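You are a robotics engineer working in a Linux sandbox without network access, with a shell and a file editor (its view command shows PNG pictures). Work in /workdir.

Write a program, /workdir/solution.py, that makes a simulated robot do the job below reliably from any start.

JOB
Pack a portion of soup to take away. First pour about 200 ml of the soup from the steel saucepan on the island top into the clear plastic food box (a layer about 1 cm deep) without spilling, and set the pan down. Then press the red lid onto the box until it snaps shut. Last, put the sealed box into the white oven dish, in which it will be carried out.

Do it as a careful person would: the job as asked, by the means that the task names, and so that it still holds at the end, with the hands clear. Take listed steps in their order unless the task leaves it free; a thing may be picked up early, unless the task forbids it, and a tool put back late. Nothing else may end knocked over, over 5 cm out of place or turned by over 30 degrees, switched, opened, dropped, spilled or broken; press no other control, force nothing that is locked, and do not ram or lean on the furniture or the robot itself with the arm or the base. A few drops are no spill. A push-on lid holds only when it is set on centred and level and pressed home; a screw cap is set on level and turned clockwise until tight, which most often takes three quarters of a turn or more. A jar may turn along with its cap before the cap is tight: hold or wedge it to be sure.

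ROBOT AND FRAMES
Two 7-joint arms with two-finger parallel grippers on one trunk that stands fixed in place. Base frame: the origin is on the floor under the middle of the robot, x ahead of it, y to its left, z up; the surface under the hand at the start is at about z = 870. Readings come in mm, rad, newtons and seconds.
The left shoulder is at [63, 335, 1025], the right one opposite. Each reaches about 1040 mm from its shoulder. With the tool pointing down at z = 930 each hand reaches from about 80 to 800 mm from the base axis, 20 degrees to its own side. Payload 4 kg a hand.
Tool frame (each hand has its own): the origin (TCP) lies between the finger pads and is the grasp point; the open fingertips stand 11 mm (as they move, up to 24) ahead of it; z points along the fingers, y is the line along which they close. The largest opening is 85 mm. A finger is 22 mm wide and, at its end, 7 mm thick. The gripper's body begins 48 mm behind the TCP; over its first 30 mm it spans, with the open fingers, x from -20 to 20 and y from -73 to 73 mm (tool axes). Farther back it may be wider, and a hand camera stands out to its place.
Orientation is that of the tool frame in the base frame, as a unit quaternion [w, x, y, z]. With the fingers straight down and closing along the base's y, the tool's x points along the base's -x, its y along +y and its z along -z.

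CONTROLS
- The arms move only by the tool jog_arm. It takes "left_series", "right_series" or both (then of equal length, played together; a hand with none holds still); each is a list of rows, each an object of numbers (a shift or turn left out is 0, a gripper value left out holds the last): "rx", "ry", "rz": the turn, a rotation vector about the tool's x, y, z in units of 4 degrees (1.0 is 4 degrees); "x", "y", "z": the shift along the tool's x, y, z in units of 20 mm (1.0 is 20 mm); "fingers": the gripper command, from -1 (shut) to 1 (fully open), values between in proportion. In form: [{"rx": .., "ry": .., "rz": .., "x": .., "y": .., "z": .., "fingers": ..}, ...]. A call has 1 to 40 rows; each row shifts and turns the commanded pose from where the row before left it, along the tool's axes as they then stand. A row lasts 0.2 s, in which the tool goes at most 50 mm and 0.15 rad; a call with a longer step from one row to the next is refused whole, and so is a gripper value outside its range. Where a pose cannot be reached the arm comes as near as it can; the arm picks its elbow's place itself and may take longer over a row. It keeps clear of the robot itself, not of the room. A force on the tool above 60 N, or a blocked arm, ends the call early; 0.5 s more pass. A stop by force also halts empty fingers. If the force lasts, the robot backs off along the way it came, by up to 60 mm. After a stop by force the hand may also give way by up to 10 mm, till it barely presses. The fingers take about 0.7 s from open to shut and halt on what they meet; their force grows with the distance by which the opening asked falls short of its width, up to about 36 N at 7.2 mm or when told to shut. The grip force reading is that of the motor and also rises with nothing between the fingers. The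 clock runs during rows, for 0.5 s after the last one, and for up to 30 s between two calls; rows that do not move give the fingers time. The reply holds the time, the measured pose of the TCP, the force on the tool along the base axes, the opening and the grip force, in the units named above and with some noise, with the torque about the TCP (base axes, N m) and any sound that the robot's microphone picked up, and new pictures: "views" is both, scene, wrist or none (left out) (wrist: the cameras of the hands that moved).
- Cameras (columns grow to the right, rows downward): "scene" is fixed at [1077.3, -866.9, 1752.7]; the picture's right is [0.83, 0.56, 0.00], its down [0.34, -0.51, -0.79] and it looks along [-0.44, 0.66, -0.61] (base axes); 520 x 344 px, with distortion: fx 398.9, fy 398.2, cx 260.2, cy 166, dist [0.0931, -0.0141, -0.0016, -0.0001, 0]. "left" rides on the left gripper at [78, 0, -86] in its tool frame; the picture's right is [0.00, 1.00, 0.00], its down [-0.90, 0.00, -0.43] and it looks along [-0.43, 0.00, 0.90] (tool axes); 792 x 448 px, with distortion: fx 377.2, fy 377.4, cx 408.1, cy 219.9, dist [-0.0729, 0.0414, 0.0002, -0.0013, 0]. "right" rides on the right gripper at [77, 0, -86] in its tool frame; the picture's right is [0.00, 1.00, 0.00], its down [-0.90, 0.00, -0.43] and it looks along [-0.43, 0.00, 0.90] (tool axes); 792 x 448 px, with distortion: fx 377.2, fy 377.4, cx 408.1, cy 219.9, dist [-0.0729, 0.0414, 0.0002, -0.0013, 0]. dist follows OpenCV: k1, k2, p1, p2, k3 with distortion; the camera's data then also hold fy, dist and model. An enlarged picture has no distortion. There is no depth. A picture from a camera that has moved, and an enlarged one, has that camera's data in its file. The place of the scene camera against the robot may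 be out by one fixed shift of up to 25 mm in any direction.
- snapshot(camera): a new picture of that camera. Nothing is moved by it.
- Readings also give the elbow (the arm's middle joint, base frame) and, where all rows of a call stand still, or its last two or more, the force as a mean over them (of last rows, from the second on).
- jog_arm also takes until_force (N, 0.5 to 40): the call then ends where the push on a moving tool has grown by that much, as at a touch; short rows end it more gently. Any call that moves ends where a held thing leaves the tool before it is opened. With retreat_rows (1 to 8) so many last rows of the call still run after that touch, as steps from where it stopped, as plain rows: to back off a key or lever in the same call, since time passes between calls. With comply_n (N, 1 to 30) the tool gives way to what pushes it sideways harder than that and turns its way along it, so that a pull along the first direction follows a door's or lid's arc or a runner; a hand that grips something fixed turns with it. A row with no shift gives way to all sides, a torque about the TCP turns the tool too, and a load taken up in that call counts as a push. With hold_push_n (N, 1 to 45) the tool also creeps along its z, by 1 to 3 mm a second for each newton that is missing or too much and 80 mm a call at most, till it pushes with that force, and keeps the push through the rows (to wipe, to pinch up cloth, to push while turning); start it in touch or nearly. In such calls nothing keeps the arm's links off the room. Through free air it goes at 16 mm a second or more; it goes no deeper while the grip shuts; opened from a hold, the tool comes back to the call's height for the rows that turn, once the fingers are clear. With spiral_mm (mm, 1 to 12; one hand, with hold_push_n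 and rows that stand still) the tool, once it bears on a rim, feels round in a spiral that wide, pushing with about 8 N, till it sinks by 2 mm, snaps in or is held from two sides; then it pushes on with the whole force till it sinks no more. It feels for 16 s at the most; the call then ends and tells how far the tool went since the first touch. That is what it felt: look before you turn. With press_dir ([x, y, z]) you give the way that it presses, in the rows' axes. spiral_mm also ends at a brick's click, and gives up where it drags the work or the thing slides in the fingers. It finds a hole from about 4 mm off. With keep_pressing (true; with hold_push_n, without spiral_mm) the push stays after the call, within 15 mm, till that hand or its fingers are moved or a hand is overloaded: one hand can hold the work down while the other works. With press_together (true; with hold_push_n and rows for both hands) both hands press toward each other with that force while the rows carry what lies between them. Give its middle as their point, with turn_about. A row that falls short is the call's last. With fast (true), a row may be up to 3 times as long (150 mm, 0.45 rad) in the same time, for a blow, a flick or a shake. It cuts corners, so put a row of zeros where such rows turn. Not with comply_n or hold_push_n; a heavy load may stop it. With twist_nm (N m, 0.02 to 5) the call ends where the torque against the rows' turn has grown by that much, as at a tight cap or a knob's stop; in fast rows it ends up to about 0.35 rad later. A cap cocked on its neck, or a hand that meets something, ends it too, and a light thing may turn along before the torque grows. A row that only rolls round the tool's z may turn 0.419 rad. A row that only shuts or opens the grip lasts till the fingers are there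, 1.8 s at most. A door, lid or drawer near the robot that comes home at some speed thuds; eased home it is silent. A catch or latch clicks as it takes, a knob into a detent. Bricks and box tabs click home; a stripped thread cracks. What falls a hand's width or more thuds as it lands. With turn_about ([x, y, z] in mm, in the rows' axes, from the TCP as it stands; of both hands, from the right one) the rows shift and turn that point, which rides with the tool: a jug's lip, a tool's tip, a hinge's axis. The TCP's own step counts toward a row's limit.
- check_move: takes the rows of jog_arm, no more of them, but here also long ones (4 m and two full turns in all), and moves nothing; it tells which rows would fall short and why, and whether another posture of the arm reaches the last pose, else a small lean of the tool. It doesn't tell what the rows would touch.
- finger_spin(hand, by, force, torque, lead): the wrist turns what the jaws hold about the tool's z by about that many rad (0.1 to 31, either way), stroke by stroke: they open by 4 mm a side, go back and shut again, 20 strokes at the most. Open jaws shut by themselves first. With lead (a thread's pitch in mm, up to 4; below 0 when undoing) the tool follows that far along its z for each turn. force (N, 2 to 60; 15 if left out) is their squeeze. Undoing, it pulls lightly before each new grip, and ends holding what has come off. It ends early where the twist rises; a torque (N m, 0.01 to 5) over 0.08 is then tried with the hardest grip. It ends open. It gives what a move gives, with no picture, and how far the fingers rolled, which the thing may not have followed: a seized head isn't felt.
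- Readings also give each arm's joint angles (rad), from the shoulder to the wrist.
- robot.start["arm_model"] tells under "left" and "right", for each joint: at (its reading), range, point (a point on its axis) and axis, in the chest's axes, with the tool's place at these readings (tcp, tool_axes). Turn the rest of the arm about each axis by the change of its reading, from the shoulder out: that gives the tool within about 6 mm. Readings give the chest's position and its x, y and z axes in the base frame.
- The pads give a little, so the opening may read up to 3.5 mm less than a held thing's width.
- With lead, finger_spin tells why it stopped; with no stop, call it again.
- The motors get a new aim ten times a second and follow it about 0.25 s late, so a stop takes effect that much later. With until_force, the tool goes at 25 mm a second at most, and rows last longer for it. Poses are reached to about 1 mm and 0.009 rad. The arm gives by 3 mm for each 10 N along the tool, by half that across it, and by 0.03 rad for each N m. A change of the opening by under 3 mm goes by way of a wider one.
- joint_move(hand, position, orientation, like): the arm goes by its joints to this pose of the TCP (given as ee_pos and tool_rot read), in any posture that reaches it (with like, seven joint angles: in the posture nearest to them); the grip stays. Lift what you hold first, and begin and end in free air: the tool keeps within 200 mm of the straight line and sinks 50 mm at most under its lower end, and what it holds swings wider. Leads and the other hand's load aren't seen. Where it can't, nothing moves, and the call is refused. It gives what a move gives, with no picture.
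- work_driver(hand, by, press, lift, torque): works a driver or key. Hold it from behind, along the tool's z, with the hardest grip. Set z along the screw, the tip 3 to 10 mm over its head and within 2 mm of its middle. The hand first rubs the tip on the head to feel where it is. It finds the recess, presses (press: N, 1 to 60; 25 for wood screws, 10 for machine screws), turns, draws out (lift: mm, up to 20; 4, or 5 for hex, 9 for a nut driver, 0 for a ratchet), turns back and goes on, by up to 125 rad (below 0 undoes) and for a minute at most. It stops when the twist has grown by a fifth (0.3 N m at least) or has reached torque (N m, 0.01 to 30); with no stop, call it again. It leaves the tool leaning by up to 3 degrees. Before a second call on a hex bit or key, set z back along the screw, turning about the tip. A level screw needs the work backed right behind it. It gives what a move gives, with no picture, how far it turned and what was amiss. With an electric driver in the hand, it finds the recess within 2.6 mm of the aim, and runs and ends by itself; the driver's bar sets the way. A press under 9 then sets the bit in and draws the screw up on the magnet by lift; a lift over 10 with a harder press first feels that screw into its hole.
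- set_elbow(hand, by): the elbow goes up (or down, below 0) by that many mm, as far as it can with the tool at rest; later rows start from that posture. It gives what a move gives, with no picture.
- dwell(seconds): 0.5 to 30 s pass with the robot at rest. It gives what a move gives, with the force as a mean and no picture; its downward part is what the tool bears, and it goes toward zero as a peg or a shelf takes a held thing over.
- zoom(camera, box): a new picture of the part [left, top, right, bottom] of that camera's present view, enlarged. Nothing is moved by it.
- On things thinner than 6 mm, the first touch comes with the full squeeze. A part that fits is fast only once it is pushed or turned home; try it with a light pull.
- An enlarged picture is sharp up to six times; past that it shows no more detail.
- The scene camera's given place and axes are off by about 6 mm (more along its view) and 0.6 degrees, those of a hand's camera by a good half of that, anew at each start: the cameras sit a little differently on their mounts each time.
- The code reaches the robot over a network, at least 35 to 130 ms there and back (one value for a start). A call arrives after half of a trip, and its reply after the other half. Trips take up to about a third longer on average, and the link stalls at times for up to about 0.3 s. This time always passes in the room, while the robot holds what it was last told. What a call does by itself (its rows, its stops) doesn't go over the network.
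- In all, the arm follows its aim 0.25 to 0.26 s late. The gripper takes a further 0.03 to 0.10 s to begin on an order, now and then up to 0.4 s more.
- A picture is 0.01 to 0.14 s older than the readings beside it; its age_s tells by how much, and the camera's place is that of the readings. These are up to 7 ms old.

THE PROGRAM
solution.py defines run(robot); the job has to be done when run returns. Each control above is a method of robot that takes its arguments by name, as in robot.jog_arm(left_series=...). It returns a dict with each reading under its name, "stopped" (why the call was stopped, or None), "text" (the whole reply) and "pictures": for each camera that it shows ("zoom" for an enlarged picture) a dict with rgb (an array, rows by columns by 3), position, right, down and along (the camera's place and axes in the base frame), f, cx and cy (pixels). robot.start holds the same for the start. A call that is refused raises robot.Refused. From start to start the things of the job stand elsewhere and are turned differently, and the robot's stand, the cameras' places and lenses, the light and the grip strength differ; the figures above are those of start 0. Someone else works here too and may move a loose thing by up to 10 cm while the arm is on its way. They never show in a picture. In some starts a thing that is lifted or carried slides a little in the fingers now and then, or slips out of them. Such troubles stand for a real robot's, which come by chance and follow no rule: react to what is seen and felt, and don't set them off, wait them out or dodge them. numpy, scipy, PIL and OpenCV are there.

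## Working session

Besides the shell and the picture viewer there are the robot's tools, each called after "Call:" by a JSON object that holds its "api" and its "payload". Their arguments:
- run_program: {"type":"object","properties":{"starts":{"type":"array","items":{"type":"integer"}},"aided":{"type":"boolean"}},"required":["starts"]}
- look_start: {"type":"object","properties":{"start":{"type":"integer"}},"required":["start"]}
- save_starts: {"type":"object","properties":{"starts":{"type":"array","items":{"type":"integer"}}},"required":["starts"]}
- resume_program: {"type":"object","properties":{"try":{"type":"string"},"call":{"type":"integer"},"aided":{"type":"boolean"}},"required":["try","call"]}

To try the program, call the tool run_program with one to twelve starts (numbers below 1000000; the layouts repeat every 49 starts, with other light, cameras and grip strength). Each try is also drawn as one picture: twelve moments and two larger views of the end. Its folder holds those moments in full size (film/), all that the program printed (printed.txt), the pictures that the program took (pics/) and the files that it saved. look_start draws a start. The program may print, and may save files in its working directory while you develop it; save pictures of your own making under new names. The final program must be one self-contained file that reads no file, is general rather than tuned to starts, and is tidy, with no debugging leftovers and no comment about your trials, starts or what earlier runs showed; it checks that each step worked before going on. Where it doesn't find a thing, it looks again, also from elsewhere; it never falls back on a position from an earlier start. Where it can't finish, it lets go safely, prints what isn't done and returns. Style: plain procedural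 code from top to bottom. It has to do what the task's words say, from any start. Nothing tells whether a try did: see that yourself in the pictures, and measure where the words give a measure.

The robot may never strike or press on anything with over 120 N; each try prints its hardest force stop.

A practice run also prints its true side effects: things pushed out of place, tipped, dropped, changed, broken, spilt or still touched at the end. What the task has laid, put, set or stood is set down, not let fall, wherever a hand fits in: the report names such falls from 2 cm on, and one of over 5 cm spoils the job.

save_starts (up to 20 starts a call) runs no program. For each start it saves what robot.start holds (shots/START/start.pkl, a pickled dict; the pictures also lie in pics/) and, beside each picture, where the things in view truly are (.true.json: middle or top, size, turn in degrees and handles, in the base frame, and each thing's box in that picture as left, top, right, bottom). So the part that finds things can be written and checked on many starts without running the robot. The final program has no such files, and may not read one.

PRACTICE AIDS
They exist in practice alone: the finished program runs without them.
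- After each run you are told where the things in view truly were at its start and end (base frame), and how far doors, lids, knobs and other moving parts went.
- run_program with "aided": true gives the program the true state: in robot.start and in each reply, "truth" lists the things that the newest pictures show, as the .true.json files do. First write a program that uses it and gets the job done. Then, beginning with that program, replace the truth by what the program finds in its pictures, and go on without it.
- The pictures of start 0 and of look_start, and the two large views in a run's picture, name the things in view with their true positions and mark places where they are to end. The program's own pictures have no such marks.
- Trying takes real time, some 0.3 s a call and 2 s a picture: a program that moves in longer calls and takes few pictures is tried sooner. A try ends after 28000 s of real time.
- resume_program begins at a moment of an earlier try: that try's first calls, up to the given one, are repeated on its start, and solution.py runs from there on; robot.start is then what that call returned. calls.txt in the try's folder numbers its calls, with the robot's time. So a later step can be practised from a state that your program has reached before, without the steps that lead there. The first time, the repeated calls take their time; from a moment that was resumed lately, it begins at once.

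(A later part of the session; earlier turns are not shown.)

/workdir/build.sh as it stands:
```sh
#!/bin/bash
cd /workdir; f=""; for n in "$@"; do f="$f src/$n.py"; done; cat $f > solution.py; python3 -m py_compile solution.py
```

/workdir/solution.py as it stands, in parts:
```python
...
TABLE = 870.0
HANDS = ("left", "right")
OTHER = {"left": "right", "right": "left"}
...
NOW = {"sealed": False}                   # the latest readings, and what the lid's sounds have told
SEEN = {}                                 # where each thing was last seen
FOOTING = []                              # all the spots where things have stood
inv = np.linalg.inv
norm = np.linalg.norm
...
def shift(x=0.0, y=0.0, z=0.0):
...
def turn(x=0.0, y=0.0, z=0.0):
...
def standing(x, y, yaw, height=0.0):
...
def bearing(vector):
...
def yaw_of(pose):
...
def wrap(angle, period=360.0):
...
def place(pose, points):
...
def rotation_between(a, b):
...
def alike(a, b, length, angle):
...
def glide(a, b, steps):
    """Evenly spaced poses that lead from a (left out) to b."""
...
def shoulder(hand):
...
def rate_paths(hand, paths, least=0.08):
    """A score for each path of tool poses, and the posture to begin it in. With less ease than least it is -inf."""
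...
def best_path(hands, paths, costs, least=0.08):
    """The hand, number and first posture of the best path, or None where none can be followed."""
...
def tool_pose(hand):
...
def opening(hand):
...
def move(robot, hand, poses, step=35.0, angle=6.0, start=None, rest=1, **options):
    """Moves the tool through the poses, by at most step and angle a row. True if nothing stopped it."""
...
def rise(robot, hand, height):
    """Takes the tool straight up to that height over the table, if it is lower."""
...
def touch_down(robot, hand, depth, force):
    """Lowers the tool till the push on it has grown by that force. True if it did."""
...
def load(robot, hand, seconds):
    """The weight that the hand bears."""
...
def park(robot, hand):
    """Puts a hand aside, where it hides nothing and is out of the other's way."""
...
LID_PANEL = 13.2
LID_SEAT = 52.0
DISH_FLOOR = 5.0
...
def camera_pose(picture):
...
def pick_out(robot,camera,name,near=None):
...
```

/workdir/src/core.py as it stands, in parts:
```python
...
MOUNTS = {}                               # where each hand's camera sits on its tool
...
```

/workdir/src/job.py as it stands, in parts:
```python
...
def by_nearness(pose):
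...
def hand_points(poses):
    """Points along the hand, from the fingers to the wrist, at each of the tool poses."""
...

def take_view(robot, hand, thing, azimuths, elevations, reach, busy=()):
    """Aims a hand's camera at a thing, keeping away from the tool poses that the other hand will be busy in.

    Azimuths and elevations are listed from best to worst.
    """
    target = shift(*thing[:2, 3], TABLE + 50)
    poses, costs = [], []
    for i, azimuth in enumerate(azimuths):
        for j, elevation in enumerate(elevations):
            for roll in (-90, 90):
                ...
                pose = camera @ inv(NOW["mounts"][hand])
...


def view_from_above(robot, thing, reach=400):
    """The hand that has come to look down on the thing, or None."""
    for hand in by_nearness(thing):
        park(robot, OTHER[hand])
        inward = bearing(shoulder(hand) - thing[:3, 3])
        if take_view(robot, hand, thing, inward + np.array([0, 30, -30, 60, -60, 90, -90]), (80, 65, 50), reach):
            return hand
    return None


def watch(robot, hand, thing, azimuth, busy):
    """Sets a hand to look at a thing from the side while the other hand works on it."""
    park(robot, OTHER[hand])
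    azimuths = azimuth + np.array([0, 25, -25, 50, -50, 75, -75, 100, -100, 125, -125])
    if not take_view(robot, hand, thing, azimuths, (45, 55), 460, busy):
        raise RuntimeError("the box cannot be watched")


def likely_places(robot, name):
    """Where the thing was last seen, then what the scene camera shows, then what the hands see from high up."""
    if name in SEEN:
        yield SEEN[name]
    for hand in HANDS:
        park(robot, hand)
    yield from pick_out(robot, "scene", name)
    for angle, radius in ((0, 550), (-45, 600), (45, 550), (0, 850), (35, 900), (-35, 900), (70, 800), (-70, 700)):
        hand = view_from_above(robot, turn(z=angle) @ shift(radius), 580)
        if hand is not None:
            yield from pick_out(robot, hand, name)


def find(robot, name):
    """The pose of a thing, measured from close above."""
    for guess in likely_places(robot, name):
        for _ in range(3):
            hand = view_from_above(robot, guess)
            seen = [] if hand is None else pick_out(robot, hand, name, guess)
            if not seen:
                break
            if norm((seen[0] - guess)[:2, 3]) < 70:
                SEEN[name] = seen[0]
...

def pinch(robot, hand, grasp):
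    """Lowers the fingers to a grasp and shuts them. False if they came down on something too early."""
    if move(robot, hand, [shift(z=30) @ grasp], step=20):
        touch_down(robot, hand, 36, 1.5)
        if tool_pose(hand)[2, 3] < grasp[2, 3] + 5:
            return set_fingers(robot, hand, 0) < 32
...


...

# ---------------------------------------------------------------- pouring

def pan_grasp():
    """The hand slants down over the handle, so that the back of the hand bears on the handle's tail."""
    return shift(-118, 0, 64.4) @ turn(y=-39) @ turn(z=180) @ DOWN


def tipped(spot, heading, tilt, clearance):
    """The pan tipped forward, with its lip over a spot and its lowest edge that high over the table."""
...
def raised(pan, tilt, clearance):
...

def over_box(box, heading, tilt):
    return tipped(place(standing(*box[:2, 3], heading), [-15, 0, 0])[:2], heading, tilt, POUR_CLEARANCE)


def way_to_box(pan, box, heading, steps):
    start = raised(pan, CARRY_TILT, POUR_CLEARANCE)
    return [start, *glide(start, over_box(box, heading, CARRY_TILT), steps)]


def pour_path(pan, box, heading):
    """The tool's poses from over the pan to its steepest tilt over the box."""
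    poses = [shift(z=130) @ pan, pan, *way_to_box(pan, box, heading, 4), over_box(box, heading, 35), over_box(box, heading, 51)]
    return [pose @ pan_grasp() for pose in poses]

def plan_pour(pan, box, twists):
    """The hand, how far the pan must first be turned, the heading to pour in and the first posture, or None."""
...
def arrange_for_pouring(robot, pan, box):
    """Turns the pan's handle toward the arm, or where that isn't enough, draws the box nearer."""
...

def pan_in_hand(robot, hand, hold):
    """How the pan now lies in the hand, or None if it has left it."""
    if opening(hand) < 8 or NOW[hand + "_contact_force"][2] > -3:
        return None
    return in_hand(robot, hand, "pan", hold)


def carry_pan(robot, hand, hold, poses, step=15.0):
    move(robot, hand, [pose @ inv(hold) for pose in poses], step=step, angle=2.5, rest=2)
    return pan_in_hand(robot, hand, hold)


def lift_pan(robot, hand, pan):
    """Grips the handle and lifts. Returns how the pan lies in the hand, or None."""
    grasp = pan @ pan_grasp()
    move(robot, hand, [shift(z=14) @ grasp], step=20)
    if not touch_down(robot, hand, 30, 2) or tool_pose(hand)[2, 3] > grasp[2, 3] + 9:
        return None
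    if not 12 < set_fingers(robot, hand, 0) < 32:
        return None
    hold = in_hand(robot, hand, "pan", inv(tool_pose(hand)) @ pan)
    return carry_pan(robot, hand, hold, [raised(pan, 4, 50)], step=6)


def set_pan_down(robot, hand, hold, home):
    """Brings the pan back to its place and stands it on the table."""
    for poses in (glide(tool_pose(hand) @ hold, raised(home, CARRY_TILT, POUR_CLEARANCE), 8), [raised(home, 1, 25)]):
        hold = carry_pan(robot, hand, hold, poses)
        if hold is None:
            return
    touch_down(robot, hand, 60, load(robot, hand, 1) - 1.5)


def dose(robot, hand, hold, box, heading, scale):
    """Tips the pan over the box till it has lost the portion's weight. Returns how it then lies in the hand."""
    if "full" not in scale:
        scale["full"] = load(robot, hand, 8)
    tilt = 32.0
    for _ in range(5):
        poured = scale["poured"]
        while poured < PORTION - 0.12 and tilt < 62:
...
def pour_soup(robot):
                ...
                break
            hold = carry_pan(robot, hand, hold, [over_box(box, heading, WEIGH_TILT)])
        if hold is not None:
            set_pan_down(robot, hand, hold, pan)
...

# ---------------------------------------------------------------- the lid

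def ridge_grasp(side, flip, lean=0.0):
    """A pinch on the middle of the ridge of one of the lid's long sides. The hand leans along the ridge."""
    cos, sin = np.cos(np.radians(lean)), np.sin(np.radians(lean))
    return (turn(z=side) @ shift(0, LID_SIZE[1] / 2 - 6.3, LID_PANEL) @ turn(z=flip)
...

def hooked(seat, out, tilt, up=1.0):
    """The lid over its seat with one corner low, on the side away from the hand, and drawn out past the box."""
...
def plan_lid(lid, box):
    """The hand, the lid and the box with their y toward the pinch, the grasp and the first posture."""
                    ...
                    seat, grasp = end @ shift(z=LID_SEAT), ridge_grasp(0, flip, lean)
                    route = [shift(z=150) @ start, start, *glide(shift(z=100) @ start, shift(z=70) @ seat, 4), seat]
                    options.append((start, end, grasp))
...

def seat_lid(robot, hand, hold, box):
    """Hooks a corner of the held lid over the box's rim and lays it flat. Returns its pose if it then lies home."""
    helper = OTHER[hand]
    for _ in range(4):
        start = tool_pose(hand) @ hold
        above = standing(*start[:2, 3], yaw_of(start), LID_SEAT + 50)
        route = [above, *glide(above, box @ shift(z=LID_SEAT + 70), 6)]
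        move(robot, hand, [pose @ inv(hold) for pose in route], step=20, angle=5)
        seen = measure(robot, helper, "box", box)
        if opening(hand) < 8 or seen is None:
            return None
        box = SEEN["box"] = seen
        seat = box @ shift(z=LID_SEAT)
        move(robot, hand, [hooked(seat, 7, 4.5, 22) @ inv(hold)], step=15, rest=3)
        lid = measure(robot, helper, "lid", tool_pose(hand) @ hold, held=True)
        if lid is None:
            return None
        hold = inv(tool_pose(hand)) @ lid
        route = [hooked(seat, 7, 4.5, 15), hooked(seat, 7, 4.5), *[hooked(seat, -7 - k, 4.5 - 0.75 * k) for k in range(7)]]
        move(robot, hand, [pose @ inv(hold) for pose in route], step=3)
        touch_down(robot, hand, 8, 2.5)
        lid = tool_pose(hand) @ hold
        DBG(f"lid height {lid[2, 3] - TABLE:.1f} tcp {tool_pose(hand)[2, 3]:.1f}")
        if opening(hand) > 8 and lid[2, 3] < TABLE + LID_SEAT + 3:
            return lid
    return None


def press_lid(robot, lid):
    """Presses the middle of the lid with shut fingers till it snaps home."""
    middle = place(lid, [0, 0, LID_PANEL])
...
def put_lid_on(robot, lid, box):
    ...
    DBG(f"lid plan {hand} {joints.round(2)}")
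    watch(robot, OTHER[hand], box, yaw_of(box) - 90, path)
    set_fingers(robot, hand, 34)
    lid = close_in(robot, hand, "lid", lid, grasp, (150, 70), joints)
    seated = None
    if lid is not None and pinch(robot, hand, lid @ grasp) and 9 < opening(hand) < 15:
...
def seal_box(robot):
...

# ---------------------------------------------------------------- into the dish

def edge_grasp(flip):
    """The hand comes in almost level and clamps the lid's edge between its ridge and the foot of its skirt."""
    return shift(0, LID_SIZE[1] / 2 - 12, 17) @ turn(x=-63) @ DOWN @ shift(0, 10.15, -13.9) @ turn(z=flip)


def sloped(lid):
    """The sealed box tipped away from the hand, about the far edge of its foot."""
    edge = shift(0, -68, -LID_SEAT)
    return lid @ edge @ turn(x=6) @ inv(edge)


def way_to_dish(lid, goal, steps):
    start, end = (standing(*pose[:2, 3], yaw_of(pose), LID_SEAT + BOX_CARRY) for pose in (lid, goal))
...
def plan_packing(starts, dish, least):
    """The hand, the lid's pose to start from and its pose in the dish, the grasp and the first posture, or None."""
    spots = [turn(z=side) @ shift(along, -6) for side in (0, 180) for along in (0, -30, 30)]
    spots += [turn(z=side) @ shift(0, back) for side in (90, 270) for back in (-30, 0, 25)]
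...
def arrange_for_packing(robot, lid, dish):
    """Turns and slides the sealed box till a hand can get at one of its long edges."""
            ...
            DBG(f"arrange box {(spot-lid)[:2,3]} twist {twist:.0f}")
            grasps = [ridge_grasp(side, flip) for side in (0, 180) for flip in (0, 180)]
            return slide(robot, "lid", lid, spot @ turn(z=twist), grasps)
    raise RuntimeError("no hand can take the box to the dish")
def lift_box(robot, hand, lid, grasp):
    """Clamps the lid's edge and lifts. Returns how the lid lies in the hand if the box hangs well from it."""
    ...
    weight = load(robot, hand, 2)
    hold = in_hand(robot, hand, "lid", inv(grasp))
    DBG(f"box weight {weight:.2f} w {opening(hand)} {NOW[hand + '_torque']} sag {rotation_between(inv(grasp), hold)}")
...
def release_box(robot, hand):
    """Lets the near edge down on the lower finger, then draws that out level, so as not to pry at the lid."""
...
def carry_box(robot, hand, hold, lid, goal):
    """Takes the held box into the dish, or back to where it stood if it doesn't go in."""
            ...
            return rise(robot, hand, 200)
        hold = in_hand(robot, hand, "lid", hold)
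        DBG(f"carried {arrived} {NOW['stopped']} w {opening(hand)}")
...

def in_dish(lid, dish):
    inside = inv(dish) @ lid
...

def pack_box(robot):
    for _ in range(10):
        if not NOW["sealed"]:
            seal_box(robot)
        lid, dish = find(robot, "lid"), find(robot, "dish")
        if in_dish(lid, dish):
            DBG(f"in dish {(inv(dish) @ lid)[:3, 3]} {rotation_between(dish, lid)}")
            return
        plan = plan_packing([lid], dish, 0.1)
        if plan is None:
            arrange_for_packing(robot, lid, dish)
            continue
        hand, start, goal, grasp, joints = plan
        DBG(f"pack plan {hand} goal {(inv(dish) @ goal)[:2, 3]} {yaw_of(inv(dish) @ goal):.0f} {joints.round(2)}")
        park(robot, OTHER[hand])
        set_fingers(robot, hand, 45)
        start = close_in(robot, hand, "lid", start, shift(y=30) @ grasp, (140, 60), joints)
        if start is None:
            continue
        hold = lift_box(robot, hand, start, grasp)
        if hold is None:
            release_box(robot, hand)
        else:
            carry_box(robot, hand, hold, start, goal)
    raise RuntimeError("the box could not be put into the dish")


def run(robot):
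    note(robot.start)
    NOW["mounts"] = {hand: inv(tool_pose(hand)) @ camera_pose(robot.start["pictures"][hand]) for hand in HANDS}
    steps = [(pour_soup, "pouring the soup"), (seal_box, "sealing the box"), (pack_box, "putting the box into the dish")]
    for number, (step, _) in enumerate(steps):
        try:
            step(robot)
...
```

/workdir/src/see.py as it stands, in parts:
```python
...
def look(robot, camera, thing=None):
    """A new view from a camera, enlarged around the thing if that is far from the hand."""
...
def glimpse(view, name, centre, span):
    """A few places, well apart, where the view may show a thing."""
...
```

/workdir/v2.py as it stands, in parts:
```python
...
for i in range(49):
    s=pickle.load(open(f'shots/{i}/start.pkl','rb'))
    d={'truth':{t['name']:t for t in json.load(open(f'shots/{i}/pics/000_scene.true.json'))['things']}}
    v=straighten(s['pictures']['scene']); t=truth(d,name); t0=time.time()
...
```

```bash
cd /workdir && python3 - <<'EOF'
s=open('/workdir/src/job.py').read()
def rep(a,b,n=1):
    global s
    assert s.count(a)>=1,a
    s=s.replace(a,b)
def between(a,b,new):
    global s
    i=s.index(a); j=s.index(b,i); s=s[:i]+new+s[j:]

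between('def take_view(','def view_from_above(','''def take_view(robot, hand, thing, azimuths, stations, busy=()):
    """Aims a hand's camera at a thing, keeping away from the tool poses that the other hand will be busy in.

    Azimuths and stations (elevation and distance) are listed from best to worst.
    """
    poses, costs = [], []
    for i, azimuth in enumerate(azimuths):
        for j, (elevation, reach) in enumerate(stations):
            for roll in (-90, 90):
                camera = standing(*thing[:2, 3], azimuth, 50) @ turn(y=90 - elevation) @ shift(z=reach)
                pose = camera @ turn(x=180) @ turn(z=roll) @ turn(x=-6) @ inv(MOUNTS[hand])
                gap = cdist(hand_points([pose]), hand_points(busy)).min() if len(busy) else np.inf
                poses.append([pose])
                costs.append(0.04 * i + 0.15 * j + max(0, 260 - gap) / 50)
    scores, postures = rate_paths(hand, poses)
    set_fingers(robot, hand, 85)
    for k in np.argsort(np.array(costs) - scores)[:20]:
        if scores[k] > 0 and swing(robot, hand, poses[k][0], postures[k]):
            DBG(f"  view {hand} az {azimuths[k // (2 * len(stations))] - azimuths[0]:.0f} station {stations[k // 2 % len(stations)]} cost {costs[k]:.2f}")
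            return True
    return False


''')
between('def view_from_above(','def pinch(','''def view_from_above(robot, thing, reach=400):
    """A view down on the thing from the hand that can best get there, or None."""
    for hand in by_nearness(thing):
        park(robot, OTHER[hand])
        azimuths = bearing(shoulder(hand) - thing[:3, 3]) + np.array([0, 30, -30, 60, -60, 90, -90])
        if take_view(robot, hand, thing, azimuths, [(80, reach), (65, reach), (50, reach)]):
            return look(robot, hand)
    return None


def watch(robot, hand, thing, azimuth, busy):
    """Sets a hand to look at a thing from the side while the other hand works on it."""
    azimuths = azimuth + np.array([0, 25, -25, 50, -50, 75, -75, 100, -100, 125, -125])
    if not take_view(robot, hand, thing, azimuths, [(45, 460), (55, 460), (40, 620), (30, 750)], busy):
        raise RuntimeError("the box cannot be watched")


def likely_places(robot, name):
    """Where the thing was last seen, then what the scene camera shows, then what the hands see from high up."""
    if name in SEEN:
        yield SEEN[name]
    for hand in HANDS:
        park(robot, hand)
    yield from glimpse(look(robot, "scene"), name, (550, 100), 900)
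    for angle, radius in ((0, 550), (-45, 600), (45, 550), (0, 850), (35, 900), (-35, 900), (70, 800), (-70, 700)):
        spot = turn(z=angle) @ standing(radius, 0, 0)
        view = view_from_above(robot, spot, 580)
        if view is not None:
            yield from glimpse(view, name, spot[:2, 3], 500)[:2]


def find(robot, name):
    """The pose of a thing, measured from close above."""
    for guess in likely_places(robot, name):
        for _ in range(3):
            view = view_from_above(robot, guess)
            seen = None if view is None else pick_out(view, name, guess)
            if seen is None:
                break
            if norm((seen - guess)[:2, 3]) < 70:
                SEEN[name] = seen
                FOOTING.append(seen[:2, 3])
                return seen
            guess = seen
    raise RuntimeError(f"the {name} was not found")


def hover(robot, hand, pose, joints, width):
    """Takes a hand to the first pose of its work, with the other one out of the way. True if it got there."""
    park(robot, OTHER[hand])
    set_fingers(robot, hand, width)
    return swing(robot, hand, pose, joints)


def close_in(robot, hand, name, pose, grasp, heights):
    """Brings the hand down over its grasp on a thing, looking at each height. None if the thing has gone."""
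    for height in heights:
        if not move(robot, hand, [shift(z=height) @ pose @ grasp]):
            return None
        seen = measure(robot, hand, name, pose)
        if seen is None or not alike(seen, pose, 25, 12):
            return None
        pose = seen
    return pose


''')
rep('''        touch_down(robot, hand, 36, 1.5)
        if tool_pose(hand)[2, 3] < grasp[2, 3] + 5:''','''        touch_down(robot, hand, 40, 1.5)
        DBG(f"pinch at {tool_pose(hand)[2, 3] - grasp[2, 3]:.1f}")
        if tool_pose(hand)[2, 3] < grasp[2, 3] + 10:''')
rep('''    park(robot, OTHER[hand])
    set_fingers(robot, hand, 40)
    seen = close_in(robot, hand, name, pose, grasp, (130,), found[2])
''','''    if not hover(robot, hand, paths[found[1]][0], found[2], 40):
        return
    seen = close_in(robot, hand, name, pose, grasp, (130,))
''')
rep('''# ---------------------------------------------------------------- pouring
''','''# ---------------------------------------------------------------- pouring

PORTION = 2.06                            # the weight of 200 ml of soup
CARRY_TILT, WEIGH_TILT, POUR_TILT = 12.0, 24.0, 33.0
CARRY_CLEARANCE, POUR_CLEARANCE = 105.0, 80.0

''')
between('def over_box(','def pour_path(','''def over_box(box, heading, tilt):
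    """The lip is past the box's middle, so that drips from the pan's wall fall into the box too."""
    clearance = np.interp(tilt, [WEIGH_TILT, POUR_TILT], [CARRY_CLEARANCE, POUR_CLEARANCE])
    return tipped(place(standing(*box[:2, 3], heading), [25, 0, 0])[:2], heading, tilt, clearance)


def way_to_box(pan, box, heading, steps):
    start = raised(pan, CARRY_TILT, CARRY_CLEARANCE)
    return [start, *glide(start, over_box(box, heading, CARRY_TILT), steps), over_box(box, heading, WEIGH_TILT)]


''')
between('def pan_in_hand(','# ---------------------------------------------------------------- the lid','''def pan_in_hand(robot, hand, hold):
    """How the pan now lies in the hand: the same hold unless it has slid, None if it has left."""
    if opening(hand) < 8 or NOW[hand + "_contact_force"][2] > -3:
        return None
    seen = in_hand(robot, hand, hand, "pan", hold, [2, 1, 0, 0, 4, 0.5], shift(-220, 0, 88))
    return hold if alike(seen, hold, 10, 2) else seen


def carry_pan(robot, hand, hold, poses, step=15.0):
    """Carries the pan through the poses and makes up for its sliding. Returns how it then lies in the hand."""
    for _ in range(3):
        move(robot, hand, [pose @ inv(hold) for pose in poses], step=step, angle=2.5, rest=2)
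        before, hold, poses = hold, pan_in_hand(robot, hand, hold), poses[-1:]
        if hold is None or hold is before:
            break
    return hold


def lift_pan(robot, hand, pan):
    """Grips the handle and lifts. Returns how the pan lies in the hand, or None."""
    grasp = pan @ pan_grasp()
    move(robot, hand, [shift(z=16) @ grasp], step=20)
    if not touch_down(robot, hand, 32, 2) or tool_pose(hand)[2, 3] > grasp[2, 3] + 9:
        return None
    DBG(f"pan touched at {tool_pose(hand)[2, 3] - grasp[2, 3]:.1f}")
    if not 12 < set_fingers(robot, hand, 0) < 32:
        return None
    hold = in_hand(robot, hand, hand, "pan", inv(tool_pose(hand)) @ pan, [3, 4, 3, 0, 0, 0])
    return carry_pan(robot, hand, hold, [raised(pan, 4, 50)], step=6)


def set_pan_down(robot, hand, hold, home):
    """Brings the pan back to its place and stands it on the table."""
    for poses in (glide(tool_pose(hand) @ hold, raised(home, CARRY_TILT, CARRY_CLEARANCE), 8), [raised(home, 1, 30)]):
        hold = carry_pan(robot, hand, hold, poses)
        if hold is None:
            return
    touch_down(robot, hand, 70, load(robot, hand, 1) - 1.5)


def held_well(hold):
    return hold is not None and norm(rotation_between(hold, inv(pan_grasp()))) < 14


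def dose(robot, hand, hold, box, heading, poured):
    """Tips the pan over the box till the portion's weight has left it. Returns the hold and the weight poured."""
    full, tilt = load(robot, hand, 8) + poured, POUR_TILT
    for _ in range(6):
        before, hold = hold, carry_pan(robot, hand, hold, [over_box(box, heading, WEIGH_TILT)])
        if not held_well(hold) or poured > PORTION - 0.2:
            break
        before = hold
        while hold is before and poured < PORTION - 0.12 and tilt < 62:
            move(robot, hand, [over_box(box, heading, tilt) @ inv(hold)], angle=2.5, rest=6)
            poured = full + NOW.get(hand + "_mean force", NOW[hand + "_contact_force"])[2]
            hold = pan_in_hand(robot, hand, hold)
            DBG(f"   tilt {tilt:.1f} poured {poured:.2f}")
            tilt += np.clip(PORTION - poured - 0.3, 0.2, 1.5)
        if hold is not None:
            hold = carry_pan(robot, hand, hold, glide(tool_pose(hand) @ hold, over_box(box, heading, WEIGH_TILT), 6))
        if hold is None:
            raise RuntimeError("the pan slipped out of the hand")
        poured, tilt = full - load(robot, hand, 6), tilt - 3
    return hold, poured


def pour_soup(robot):
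    poured = 0.0
    for _ in range(10):
        box, pan = find(robot, "box"), find(robot, "pan")
        plan = plan_pour(pan, box, [0])
        if plan is None:
            arrange_for_pouring(robot, pan, box)
            continue
        hand, _, heading, joints = plan
        DBG(f"plan {hand} heading {heading:.0f} pan yaw {yaw_of(pan):.0f} {joints.round(2)}")
        path = pour_path(pan, box, heading)
        if not hover(robot, hand, path[0], joints, 60):
            continue
        watch(robot, OTHER[hand], box, heading, path)
        pan = close_in(robot, hand, "pan", pan, pan_grasp(), (130, 50))
        hold = None if pan is None else lift_pan(robot, hand, pan)
        route = None if hold is None else way_to_box(pan, box, heading, 8)
        for _ in range(4):
            if held_well(hold):
                hold = carry_pan(robot, hand, hold, route)
            box = measure(robot, OTHER[hand], "box", box) if held_well(hold) else None
            if box is None:
                break
            SEEN["box"], route = box, [over_box(box, heading, WEIGH_TILT)]
            if alike(tool_pose(hand) @ hold, route[0], 12, 3):
                hold, poured = dose(robot, hand, hold, box, heading, poured)
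                DBG(f"dosed {poured:.2f}")
                break
        if hold is not None:
            set_pan_down(robot, hand, hold, pan)
        set_fingers(robot, hand, 60)
        rise(robot, hand, 220)
        if poured > PORTION - 0.2:
            return
    raise RuntimeError("the portion could not be poured")


''')
rep("        before, hold = hold, carry_pan(robot, hand, hold, [over_box(box, heading, WEIGH_TILT)])\n","        hold = carry_pan(robot, hand, hold, [over_box(box, heading, WEIGH_TILT)])\n")
rep("*glide(shift(z=100) @ start, shift(z=70) @ seat, 4), seat]","*glide(shift(z=100) @ start, seat @ STANDBY, 4), seat]")
rep('''# ---------------------------------------------------------------- the lid
''','''# ---------------------------------------------------------------- the lid

STANDBY = shift(0, 50, 120)               # where the lid waits, from its seat, so that the box can be seen

''')
between('def seat_lid(','def press_lid(','''def seat_lid(robot, hand, hold, box):
    """Hooks a corner of the held lid over the box's rim and lays it flat. Returns its pose if it then lies home.

    The other hand's camera measures both the box and the lid, so that its own errors cancel.
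    """
    for _ in range(4):
        start = tool_pose(hand) @ hold
        above = standing(*start[:2, 3], yaw_of(start), LID_SEAT + 50)
        route = [above, *glide(above, box @ shift(z=LID_SEAT) @ STANDBY, 6)]
        move(robot, hand, [pose @ inv(hold) for pose in route], step=20, angle=5)
        box = measure(robot, OTHER[hand], "box", box)
        if opening(hand) < 8 or box is None:
            return None
        SEEN["box"], seat = box, box @ shift(z=LID_SEAT)
        move(robot, hand, [hooked(seat, 7, 4.5, up) @ inv(hold) for up in (60, 22)], step=15, rest=3)
        if opening(hand) < 8:
            return None
        hold = in_hand(robot, OTHER[hand], hand, "lid", hold, [5, 5, 0.3, 1.5, 2, 2], shift(0, 76, LID_PANEL))
        route = [hooked(seat, 7, 4.5, 15), hooked(seat, 7, 4.5), *[hooked(seat, -7 - k, 4.5 - 0.75 * k) for k in range(7)]]
        move(robot, hand, [pose @ inv(hold) for pose in route], step=3)
        touch_down(robot, hand, 8, 2.5)
        lid = tool_pose(hand) @ hold
        height = place(lid, [0, 76, 0])[2] - TABLE
        DBG(f"lid height {height:.1f} tcp {tool_pose(hand)[2, 3]:.1f}")
        if opening(hand) > 8 and abs(height - LID_SEAT) < 3.5:
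            return standing(*lid[:2, 3], yaw_of(lid), LID_SEAT)
    return None


''')
rep('''    park(robot, OTHER[hand])
    set_fingers(robot, hand, 0)
    if swing(robot, hand, shift(z=130) @ pose, found[2]) and move''','''    if hover(robot, hand, shift(z=130) @ pose, found[2], 0) and move''')
rep('''    watch(robot, OTHER[hand], box, yaw_of(box) - 90, path)
    set_fingers(robot, hand, 34)
    lid = close_in(robot, hand, "lid", lid, grasp, (150, 70), joints)
''','''    if not hover(robot, hand, path[0], joints, 34):
        return None
    watch(robot, OTHER[hand], box, yaw_of(box) - 90, path)
    lid = close_in(robot, hand, "lid", lid, grasp, (150, 70))
''')
rep('''# ---------------------------------------------------------------- into the dish
''','''# ---------------------------------------------------------------- into the dish

BOX_CARRY = 112.0                         # the carried box's height over the table


def level(lid):
    """The lid of the sealed box as it lies when the box stands on the table."""
    return standing(*lid[:2, 3], yaw_of(lid), LID_SEAT)


def box_in_hand(robot, hand, hold):
    return in_hand(robot, hand, hand, "lid", hold, [3, 1, 1.5, 4, 2, 1], shift(0, 76, 10))

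''')
rep('hold = in_hand(robot, hand, "lid", inv(grasp))','hold = box_in_hand(robot, hand, inv(grasp))')
rep('hold = in_hand(robot, hand, "lid", hold)','hold = box_in_hand(robot, hand, hold)')
rep("shift(along, -6)","shift(along, -2)")
between('def in_dish(','def run(','''def pack_box(robot):
    for _ in range(10):
        if not NOW["sealed"]:
            seal_box(robot)
        lid, dish = find(robot, "lid"), find(robot, "dish")
        inside = inv(dish) @ lid
        if abs(inside[0, 3]) < 110 and abs(inside[1, 3]) < 75:
            DBG(f"in dish {inside[:3, 3]} {rotation_between(dish, lid)}")
            if inside[2, 3] < DISH_FLOOR + LID_SEAT + 12:
                return
            middle = dish @ shift(z=DISH_FLOOR + LID_SEAT) @ turn(z=90 * round(yaw_of(inside) / 90))
            slide(robot, "lid", lid, middle, ridge_grasps())
            continue
        plan = plan_packing([level(lid)], dish, 0.1)
        if plan is None:
            arrange_for_packing(robot, level(lid), dish)
            continue
        hand, start, goal, grasp, joints = plan
        DBG(f"pack plan {hand} goal {(inv(dish) @ goal)[:2, 3]} {yaw_of(inv(dish) @ goal):.0f} {joints.round(2)}")
        if not hover(robot, hand, start @ shift(0, 30, 140) @ grasp, joints, 45):
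            continue
        start = close_in(robot, hand, "lid", start, shift(y=30) @ grasp, (140, 60))
        if start is None:
            continue
        hold = lift_box(robot, hand, level(start), grasp)
        if hold is None:
            release_box(robot, hand)
        else:
            carry_box(robot, hand, hold, level(start), goal)
    raise RuntimeError("the box could not be put into the dish")


''')
rep('''            grasps = [ridge_grasp(side, flip) for side in (0, 180) for flip in (0, 180)]
            return slide(robot, "lid", lid, spot @ turn(z=twist), grasps)''','''            return slide(robot, "lid", lid, spot @ turn(z=twist), ridge_grasps())''')
rep('''def hooked(''','''def ridge_grasps():
    return [ridge_grasp(side, flip) for side in (0, 180) for flip in (0, 180)]


def hooked(''')
rep('''    NOW["mounts"] = {hand: inv(tool_pose(hand)) @ camera_pose(robot.start["pictures"][hand]) for hand in HANDS}
''','''    for hand in HANDS:
        MOUNTS[hand] = inv(tool_pose(hand)) @ camera_pose(robot.start["pictures"][hand])
''')
open('/workdir/src/job.py','w').write(s)
EOF
cat > src/aid.py <<'EOF'

import pickle, time
LOG=[]
np.set_printoptions(precision=1, suppress=True, linewidth=200)
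def DBG(s):
    print(f"{NOW['time']:.0f}s",s)
TN={'pan':'saucepan','box':'food box','lid':'lid','dish':'oven dish'}
TRUTH={}; TAG=['',None]; FRESH=[]
def true_pose(name,near=None):
    t=TRUTH[TN[name]]; c=np.array(t['centre'])
    if name=='pan':
        v=np.array(t['handles'][0])-c; u=v[:2]/norm(v[:2]); yaw=bearing(-u)
        if t['tilt']<1: yaw=t['yaw']+180; tilt=0
        else: tilt=np.degrees(np.arctan2(v[2],norm(v[:2])))-18.2
        return shift(*c)@turn(z=yaw)@turn(y=tilt)@shift(83,0,-48.5)
    yaw=t['yaw']+180
    if near is not None: yaw=yaw_of(near)+wrap(yaw-yaw_of(near),180)
    if name=='lid':
        tilt=turn(y=-3.7 if abs(wrap(yaw-t['yaw']))>90 else 3.7) if c[2]<890 and t['tilt']>2 else np.eye(4)
        return shift(*c)@turn(z=yaw)@tilt@shift(z=-8.5)
    return standing(c[0],c[1],yaw)
class Spy:
    def __init__(s,r): s.r=r; s.start=r.start; s.Refused=r.Refused
    def __getattr__(s,k):
        f=getattr(s.r,k)
        if k not in('snapshot','zoom'): return f
        def g(**a):
            r=f(**a); FRESH[:]=[t['name'] for t in r.get('truth') or []]
            for t in r.get('truth') or []: TRUTH[t['name']]=t
            LOG.append(1)
            pickle.dump(dict(tag=TAG[0],camera=a['camera'],pic=r['pictures']['zoom' if k=='zoom' else a['camera']],truth=dict(TRUTH),seen=list(FRESH),guess=TAG[1],now={k:v for k,v in NOW.items() if k not in('pictures','truth','text')}),open(f'log{len(LOG):03d}.pkl','wb'))
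            return r
        return g
def ERR(name,p):
    if p is None: return f'#{len(LOG)} NONE'
    if TN[name] not in TRUTH: return f'#{len(LOG)} {p[:3,3]}'
    t=true_pose(name,p); return f"#{len(LOG)} err {(inv(t)@p)[:3,3]} rot {rotation_between(t,p)}"+('' if TN[name] in FRESH else ' (stale)')
def _wrap():
    global find,measure,in_hand,note,run,pick_out
    f0,m0,i0,n0,r0,p0=find,measure,in_hand,note,run,pick_out
    def find(robot,name):
        TAG[:]='pick '+name,None; p=f0(robot,name); DBG(f"found {name} {p[:3,3]} {yaw_of(p):.0f} "+ERR(name,p)); return p
    def measure(robot,camera,name,guess):
        TAG[:]='measure '+name,guess; p=m0(robot,camera,name,guess); DBG(f"  measure {name} "+ERR(name,p)); return p
    def in_hand(robot,camera,hand,name,hold,*a):
        TAG[:]=('hold ' if camera==hand else 'held ')+name,hold if camera==hand else tool_pose(hand)@hold; h=i0(robot,camera,hand,name,hold,*a)
        DBG(f"   hold {name} change {(inv(hold)@h)[:3,3]} {rotation_between(hold,h)} "+ERR(name,tool_pose(hand)@h)); return h
    def note(reply):
        n0(reply)
        if reply.get('heard'): DBG(f"HEARD {reply['heard']}")
        return reply
    def run(robot):
        t0=time.process_time(); r0(Spy(robot)); print('cpu',time.process_time()-t0)
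_wrap()
EOF
grep -n "POUR_CLEARANCE\|mounts" src/job.py; ./build.sh core see job aid && python3 -m pyflakes solution.py 2>&1 | head
cat > plantest.py <<'EOF'
import sys,time,json,pickle
exec(open('solution.py').read())
what=sys.argv[1]
def find(r,n): return SEEN[n]
def DBG(s):
    global out; out+=s+'; '
def slide(robot,name,pose,goal,grasps):
    paths = [[shift(z=130) @ pose @ grasp] + [way @ grasp for way in [pose, *glide(pose, goal, 6)]] for grasp in grasps]
    f=best_path(HANDS, paths, np.zeros(len(paths)))
    DBG('SLIDE IMPOSSIBLE' if f is None else f[0][0]); SEEN[name]=goal
def swing(*a): return True
def set_fingers(*a): pass
for i in (list(map(int,sys.argv[2:])) or range(49)):
    s=pickle.load(open(f'shots/{i}/start.pkl','rb')); note(s)
    for hand in HANDS: MOUNTS[hand] = inv(tool_pose(hand)) @ camera_pose(s["pictures"][hand])
    for t in json.load(open(f'shots/{i}/pics/000_scene.true.json'))['things']: TRUTH[t['name']]=t
    for n in ('pan','box','lid','dish'): SEEN[n]=true_pose(n)
    FOOTING[:]=[SEEN[n][:2,3] for n in SEEN]
    t0=time.time(); out=f'{i} '
    try:
        for k in range(4):
            p=plan_pour(SEEN['pan'],SEEN['box'],[0])
            if p: break
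            arrange_for_pouring(None,SEEN['pan'],SEEN['box'])
        out+=f'pour {p[0][0]} {wrap(p[2]):.0f} '
        watch(None,OTHER[p[0]],SEEN['box'],p[2],pour_path(SEEN['pan'],SEEN['box'],p[2]))
        p=plan_lid(SEEN['lid'],SEEN['box']); out+=f'| lid {p[0][0]} {np.degrees(np.arccos(-p[3][2,2])):.0f} '
        watch(None,OTHER[p[0]],p[2],yaw_of(p[2])-90,p[5])
        SEEN['lid']=SEEN['box']@shift(z=52); dish=SEEN['dish']
        for k in range(4):
            p=plan_packing([SEEN['lid']],dish,0.1)
            if p: break
            arrange_for_packing(None,SEEN['lid'],dish)
        out+=f"| pack {p[0][0]} {wrap(yaw_of(p[1])-90):.0f}>{wrap(yaw_of(p[2])-90):.0f} {'AB'[round(yaw_of(inv(dish)@p[2])/90)%2]}"
    except RuntimeError as e: out+='FAIL '+str(e)
    print(out.replace('  view ','').replace('station ',''),f'({time.time()-t0:.0f})',flush=True)
EOF
export MALLOC_TRIM_THRESHOLD_=1000000000 MALLOC_MMAP_THRESHOLD_=1000000000 OMP_NUM_THREADS=1 OPENBLAS_NUM_THREADS=1; timeout 560 python3 plantest.py a $(seq 0 24) > /tmp/a.txt 2>&1 & timeout 560 python3 plantest.py a $(seq 25 48) > /tmp/b.txt 2>&1; wait; cat /tmp/a.txt /tmp/b.txt
```

```text
156:CARRY_CLEARANCE, POUR_CLEARANCE = 105.0, 80.0
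176:    clearance = np.interp(tilt, [WEIGH_TILT, POUR_TILT], [CARRY_CLEARANCE, POUR_CLEARANCE])
python3.13: No module named pyflakes
0 pour r 106 left az 0 (45, 460) cost 0.00; | lid l 0 right az -100 (45, 460) cost 0.32; arrange box [0. 0.] twist 75; l; | pack l -103>-39 A (4)
1 twist pan by -40; r; pour r 115 left az -25 (45, 460) cost 0.08; | lid r 0 left az -25 (30, 750) cost 0.53; arrange box [0. 0.] twist 60; l; | pack l -136>-54 B (5)
2 pour r 98 left az 0 (45, 460) cost 0.00; | lid r 0 left az 0 (30, 750) cost 0.45; | pack r 96>79 A (2)
3 pour l -110 right az 0 (30, 750) cost 0.45; | lid l 0 right az -100 (45, 460) cost 0.32; arrange box [0. 0.] twist 60; r; | pack l -101>-18 B (2)
4 pour r 54 left az 25 (45, 460) cost 0.04; | lid r 0 left az -75 (30, 750) cost 0.69; arrange box [0. 0.] twist 60; l; | pack l -130>-25 A (3)
5 twist pan by -40; r; pour r 94 left az 0 (45, 460) cost 0.00; | lid l 0 right az -100 (45, 460) cost 0.32; arrange box [0. 0.] twist -75; r; | pack l -91>-61 A (6)
6 twist pan by 80; r; pour r -34 left az 125 (45, 460) cost 0.96; | lid l 0 right az 125 (55, 460) cost 3.83; | pack l -113>-6 B (6)
7 twist pan by -140; r; pour r 107 left az 0 (45, 460) cost 0.00; | lid l 0 right az 100 (45, 460) cost 0.28; arrange box [0. 0.] twist -75; l; | pack l -95>-92 A (6)
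8 pour r 102 left az 0 (45, 460) cost 0.00; | lid r 0 left az 100 (30, 750) cost 0.73; | pack l -129>-15 A (1)
9 pour r 104 left az 0 (45, 460) cost 0.00; | lid r 0 left az 100 (30, 750) cost 0.73; arrange box [0. 0.] twist 15; r; | pack l -130>13 A (4)
10 twist pan by 140; r; pour r -34 left az 125 (45, 460) cost 0.95; | lid l 0 right az -75 (45, 460) cost 0.24; arrange box [52. 30.] twist 45; l; | pack l 34>6 B (5)
11 twist pan by -40; r; pour r 98 left az 0 (45, 460) cost 0.00; | lid l 0 right az -75 (45, 460) cost 0.24; arrange box [0. 0.] twist -75; l; | pack l -89>-43 A (4)
12 twist pan by -120; r; pour l 51 right az -125 (45, 460) cost 2.65; | lid l 0 right az -100 (45, 460) cost 0.32; arrange box [0. 0.] twist 60; r; | pack l -108>-64 A (9)
13 pour l -125 right az 0 (40, 620) cost 0.30; | lid l 0 right az 100 (45, 460) cost 0.28; arrange box [0. 0.] twist 75; l; | pack l -116>-1 B (5)
14 twist pan by -40; r; pour r 104 left az 0 (45, 460) cost 0.00; | lid l 0 right az -75 (45, 460) cost 0.24; arrange box [0. 0.] twist -60; l; | pack l -84>-41 A (6)
15 pour r 82 left az 0 (45, 460) cost 0.00; | lid r 0 left az 75 (30, 750) cost 0.65; arrange box [0. 0.] twist 60; r; | pack r 83>59 A (5)
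16 pour l 84 right az 125 (30, 750) cost 0.81; | lid l 0 right az 50 (45, 460) cost 0.12; arrange box [0. 0.] twist 60; l; | pack l -82>22 B (4)
17 draw box [-70.   0.]; r; pour r 117 left az 25 (45, 460) cost 0.04; | lid r 0 left az 0 (40, 620) cost 0.37; | pack l -83>-5 B (6)
18 pour r 106 left az 0 (45, 460) cost 0.00; | lid l 0 right az 100 (45, 460) cost 0.28; arrange box [0. 0.] twist -60; l; | pack r 117>53 A (6)
19 pour r 123 left az 0 (45, 460) cost 0.00; | lid l 0 right az 125 (30, 750) cost 0.81; | pack l -105>14 A (2)
20 pour r 107 left az 25 (45, 460) cost 0.04; | lid l 0 right az -50 (45, 460) cost 0.16; arrange box [0. 0.] twist -45; l; | pack r 102>5 B (5)
21 draw box [-170.    0.]; r; pour r 86 left az 0 (45, 460) cost 0.00; | lid r 0 left az 0 (30, 750) cost 1.16; | pack r 90>83 B (15)
22 draw box [-103.9  -60. ]; r; pour r 105 left az 0 (45, 460) cost 0.00; | lid r 0 left az 75 (45, 460) cost 0.49; | pack l 5>28 B (10)
23 pour r 74 left az 0 (45, 460) cost 0.00; | lid r 0 left az 50 (45, 460) cost 0.12; arrange box [0. 0.] twist -30; r; | pack l -90>-25 B (4)
24 pour r 112 left az 0 (45, 460) cost 0.00; | lid l 0 right az -100 (45, 460) cost 0.32; arrange box [60.  0.] twist -45; r; | pack r -47>-8 B (3)
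25 twist pan by -140; r; pour r 72 left az 25 (45, 460) cost 0.04; | lid r 0 left az 75 (30, 750) cost 0.67; arrange box [0. 0.] twist -60; r; | pack r -50>10 B (5)
26 twist pan by -80; r; pour r 95 left az 0 (45, 460) cost 0.00; | lid l 0 right az 0 (45, 460) cost 0.00; | pack l -111>-34 A (3)
27 twist pan by -60; r; pour r 112 left az 0 (45, 460) cost 0.00; | lid l 0 right az -75 (45, 460) cost 0.24; arrange box [0. 0.] twist -60; l; | pack r 119>32 A (5)
28 twist pan by 40; r; pour l -109 right az 0 (30, 750) cost 0.45; | lid l 0 right az -125 (40, 620) cost 0.70; | pack l 33>-49 A (3)
29 pour r 97 left az 0 (45, 460) cost 0.00; | lid l 0 right az -25 (45, 460) cost 0.08; | pack r 106>13 B (1)
30 twist pan by -40; r; pour r 97 left az 0 (45, 460) cost 0.00; | lid l 0 right az 0 (45, 460) cost 0.00; | pack l -96>-26 A (2)
31 twist pan by -100; r; pour r 81 left az 25 (45, 460) cost 0.04; | lid l 0 right az -125 (45, 460) cost 0.87; arrange box [0. 0.] twist 45; l; | pack r 78>10 B (8)
32 draw box [-70.   0.]; l; twist pan by -100; r; pour r 103 left az 0 (45, 460) cost 0.00; | lid l 0 right az -125 (40, 620) cost 0.70; arrange box [0. 0.] twist 45; r; | pack l -113>8 B (8)
33 twist pan by 140; r; pour l 32 right az -125 (40, 620) cost 1.17; | lid l 0 right az -25 (45, 460) cost 0.08; | pack r 114>29 A (4)
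34 draw box [-60.6 -35. ]; r; twist pan by -40; r; pour r 107 left az 0 (45, 460) cost 0.00; | lid r 0 left az 125 (40, 620) cost 1.44; arrange box [0. 0.] twist -60; l; | pack r 105>77 B (8)
35 draw box [-70.   0.]; r; pour r 102 left az 0 (45, 460) cost 0.00; | lid l 0 right az -100 (45, 460) cost 0.32; arrange box [0. 0.] twist 60; r; | pack l -110>-14 B (6)
36 twist pan by -20; r; pour r 117 left az 25 (45, 460) cost 0.04; | lid r 0 left az -25 (45, 460) cost 0.51; | pack l -81>-29 A (7)
37 twist pan by 40; r; pour r -34 left az 125 (45, 460) cost 0.96; | lid l 0 right az 0 (45, 460) cost 0.00; | pack l -114>-57 A (3)
38 twist pan by 160; r; pour l -90 right az 0 (40, 620) cost 0.30; | lid l 0 right az -125 (45, 460) cost 0.88; arrange box [ 60.  103.9] twist 60; l; | pack l -81>-57 A (4)
39 twist pan by -80; r; pour r 95 left az 0 (45, 460) cost 0.00; | lid l 0 right az 0 (45, 460) cost 0.00; | pack l -105>-21 B (4)
40 pour r 111 left az 0 (45, 460) cost 0.00; | lid l 0 right az -25 (45, 460) cost 0.08; | pack r 134>15 B (1)
41 pour r 102 left az 0 (45, 460) cost 0.00; | lid l 0 right az 0 (45, 460) cost 0.00; | pack l -95>-58 B (1)
42 pour r 124 left az 0 (45, 460) cost 0.00; | lid l 0 right az 100 (45, 460) cost 0.28; arrange box [0. 0.] twist -45; l; | pack r 122>51 A (3)
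43 twist pan by -120; r; pour r 101 left az 0 (45, 460) cost 0.00; | lid l 0 right az -125 (45, 460) cost 0.89; | pack l -125>-63 B (3)
44 pour r -41 left az 125 (45, 460) cost 0.97; | lid r 0 left az 125 (40, 620) cost 1.00; arrange box [0. 0.] twist 30; r; | pack l -124>-12 A (2)
45 draw box [-110.  -190.5]; l; twist pan by -40; r; pour r 112 left az 25 (45, 460) cost 0.04; | lid r 0 left az 25 (45, 460) cost 0.12; arrange box [0. 0.] twist 30; r; | pack r 83>34 B (9)
46 pour r 109 left az -25 (45, 460) cost 0.08; | lid r 0 left az 125 (30, 750) cost 0.81; arrange box [0. 0.] twist 45; r; | pack l -131>16 A (3)
47 pour r 98 left az 0 (45, 460) cost 0.00; | lid r 0 left az 75 (30, 750) cost 0.65; | pack l -106>-54 A (1)
48 twist pan by -120; r; pour r 122 left az 0 (45, 460) cost 0.00; | lid l 0 right az -100 (45, 460) cost 0.32; arrange box [0. 0.] twist -60; l; | pack r 117>60 A (6)
```

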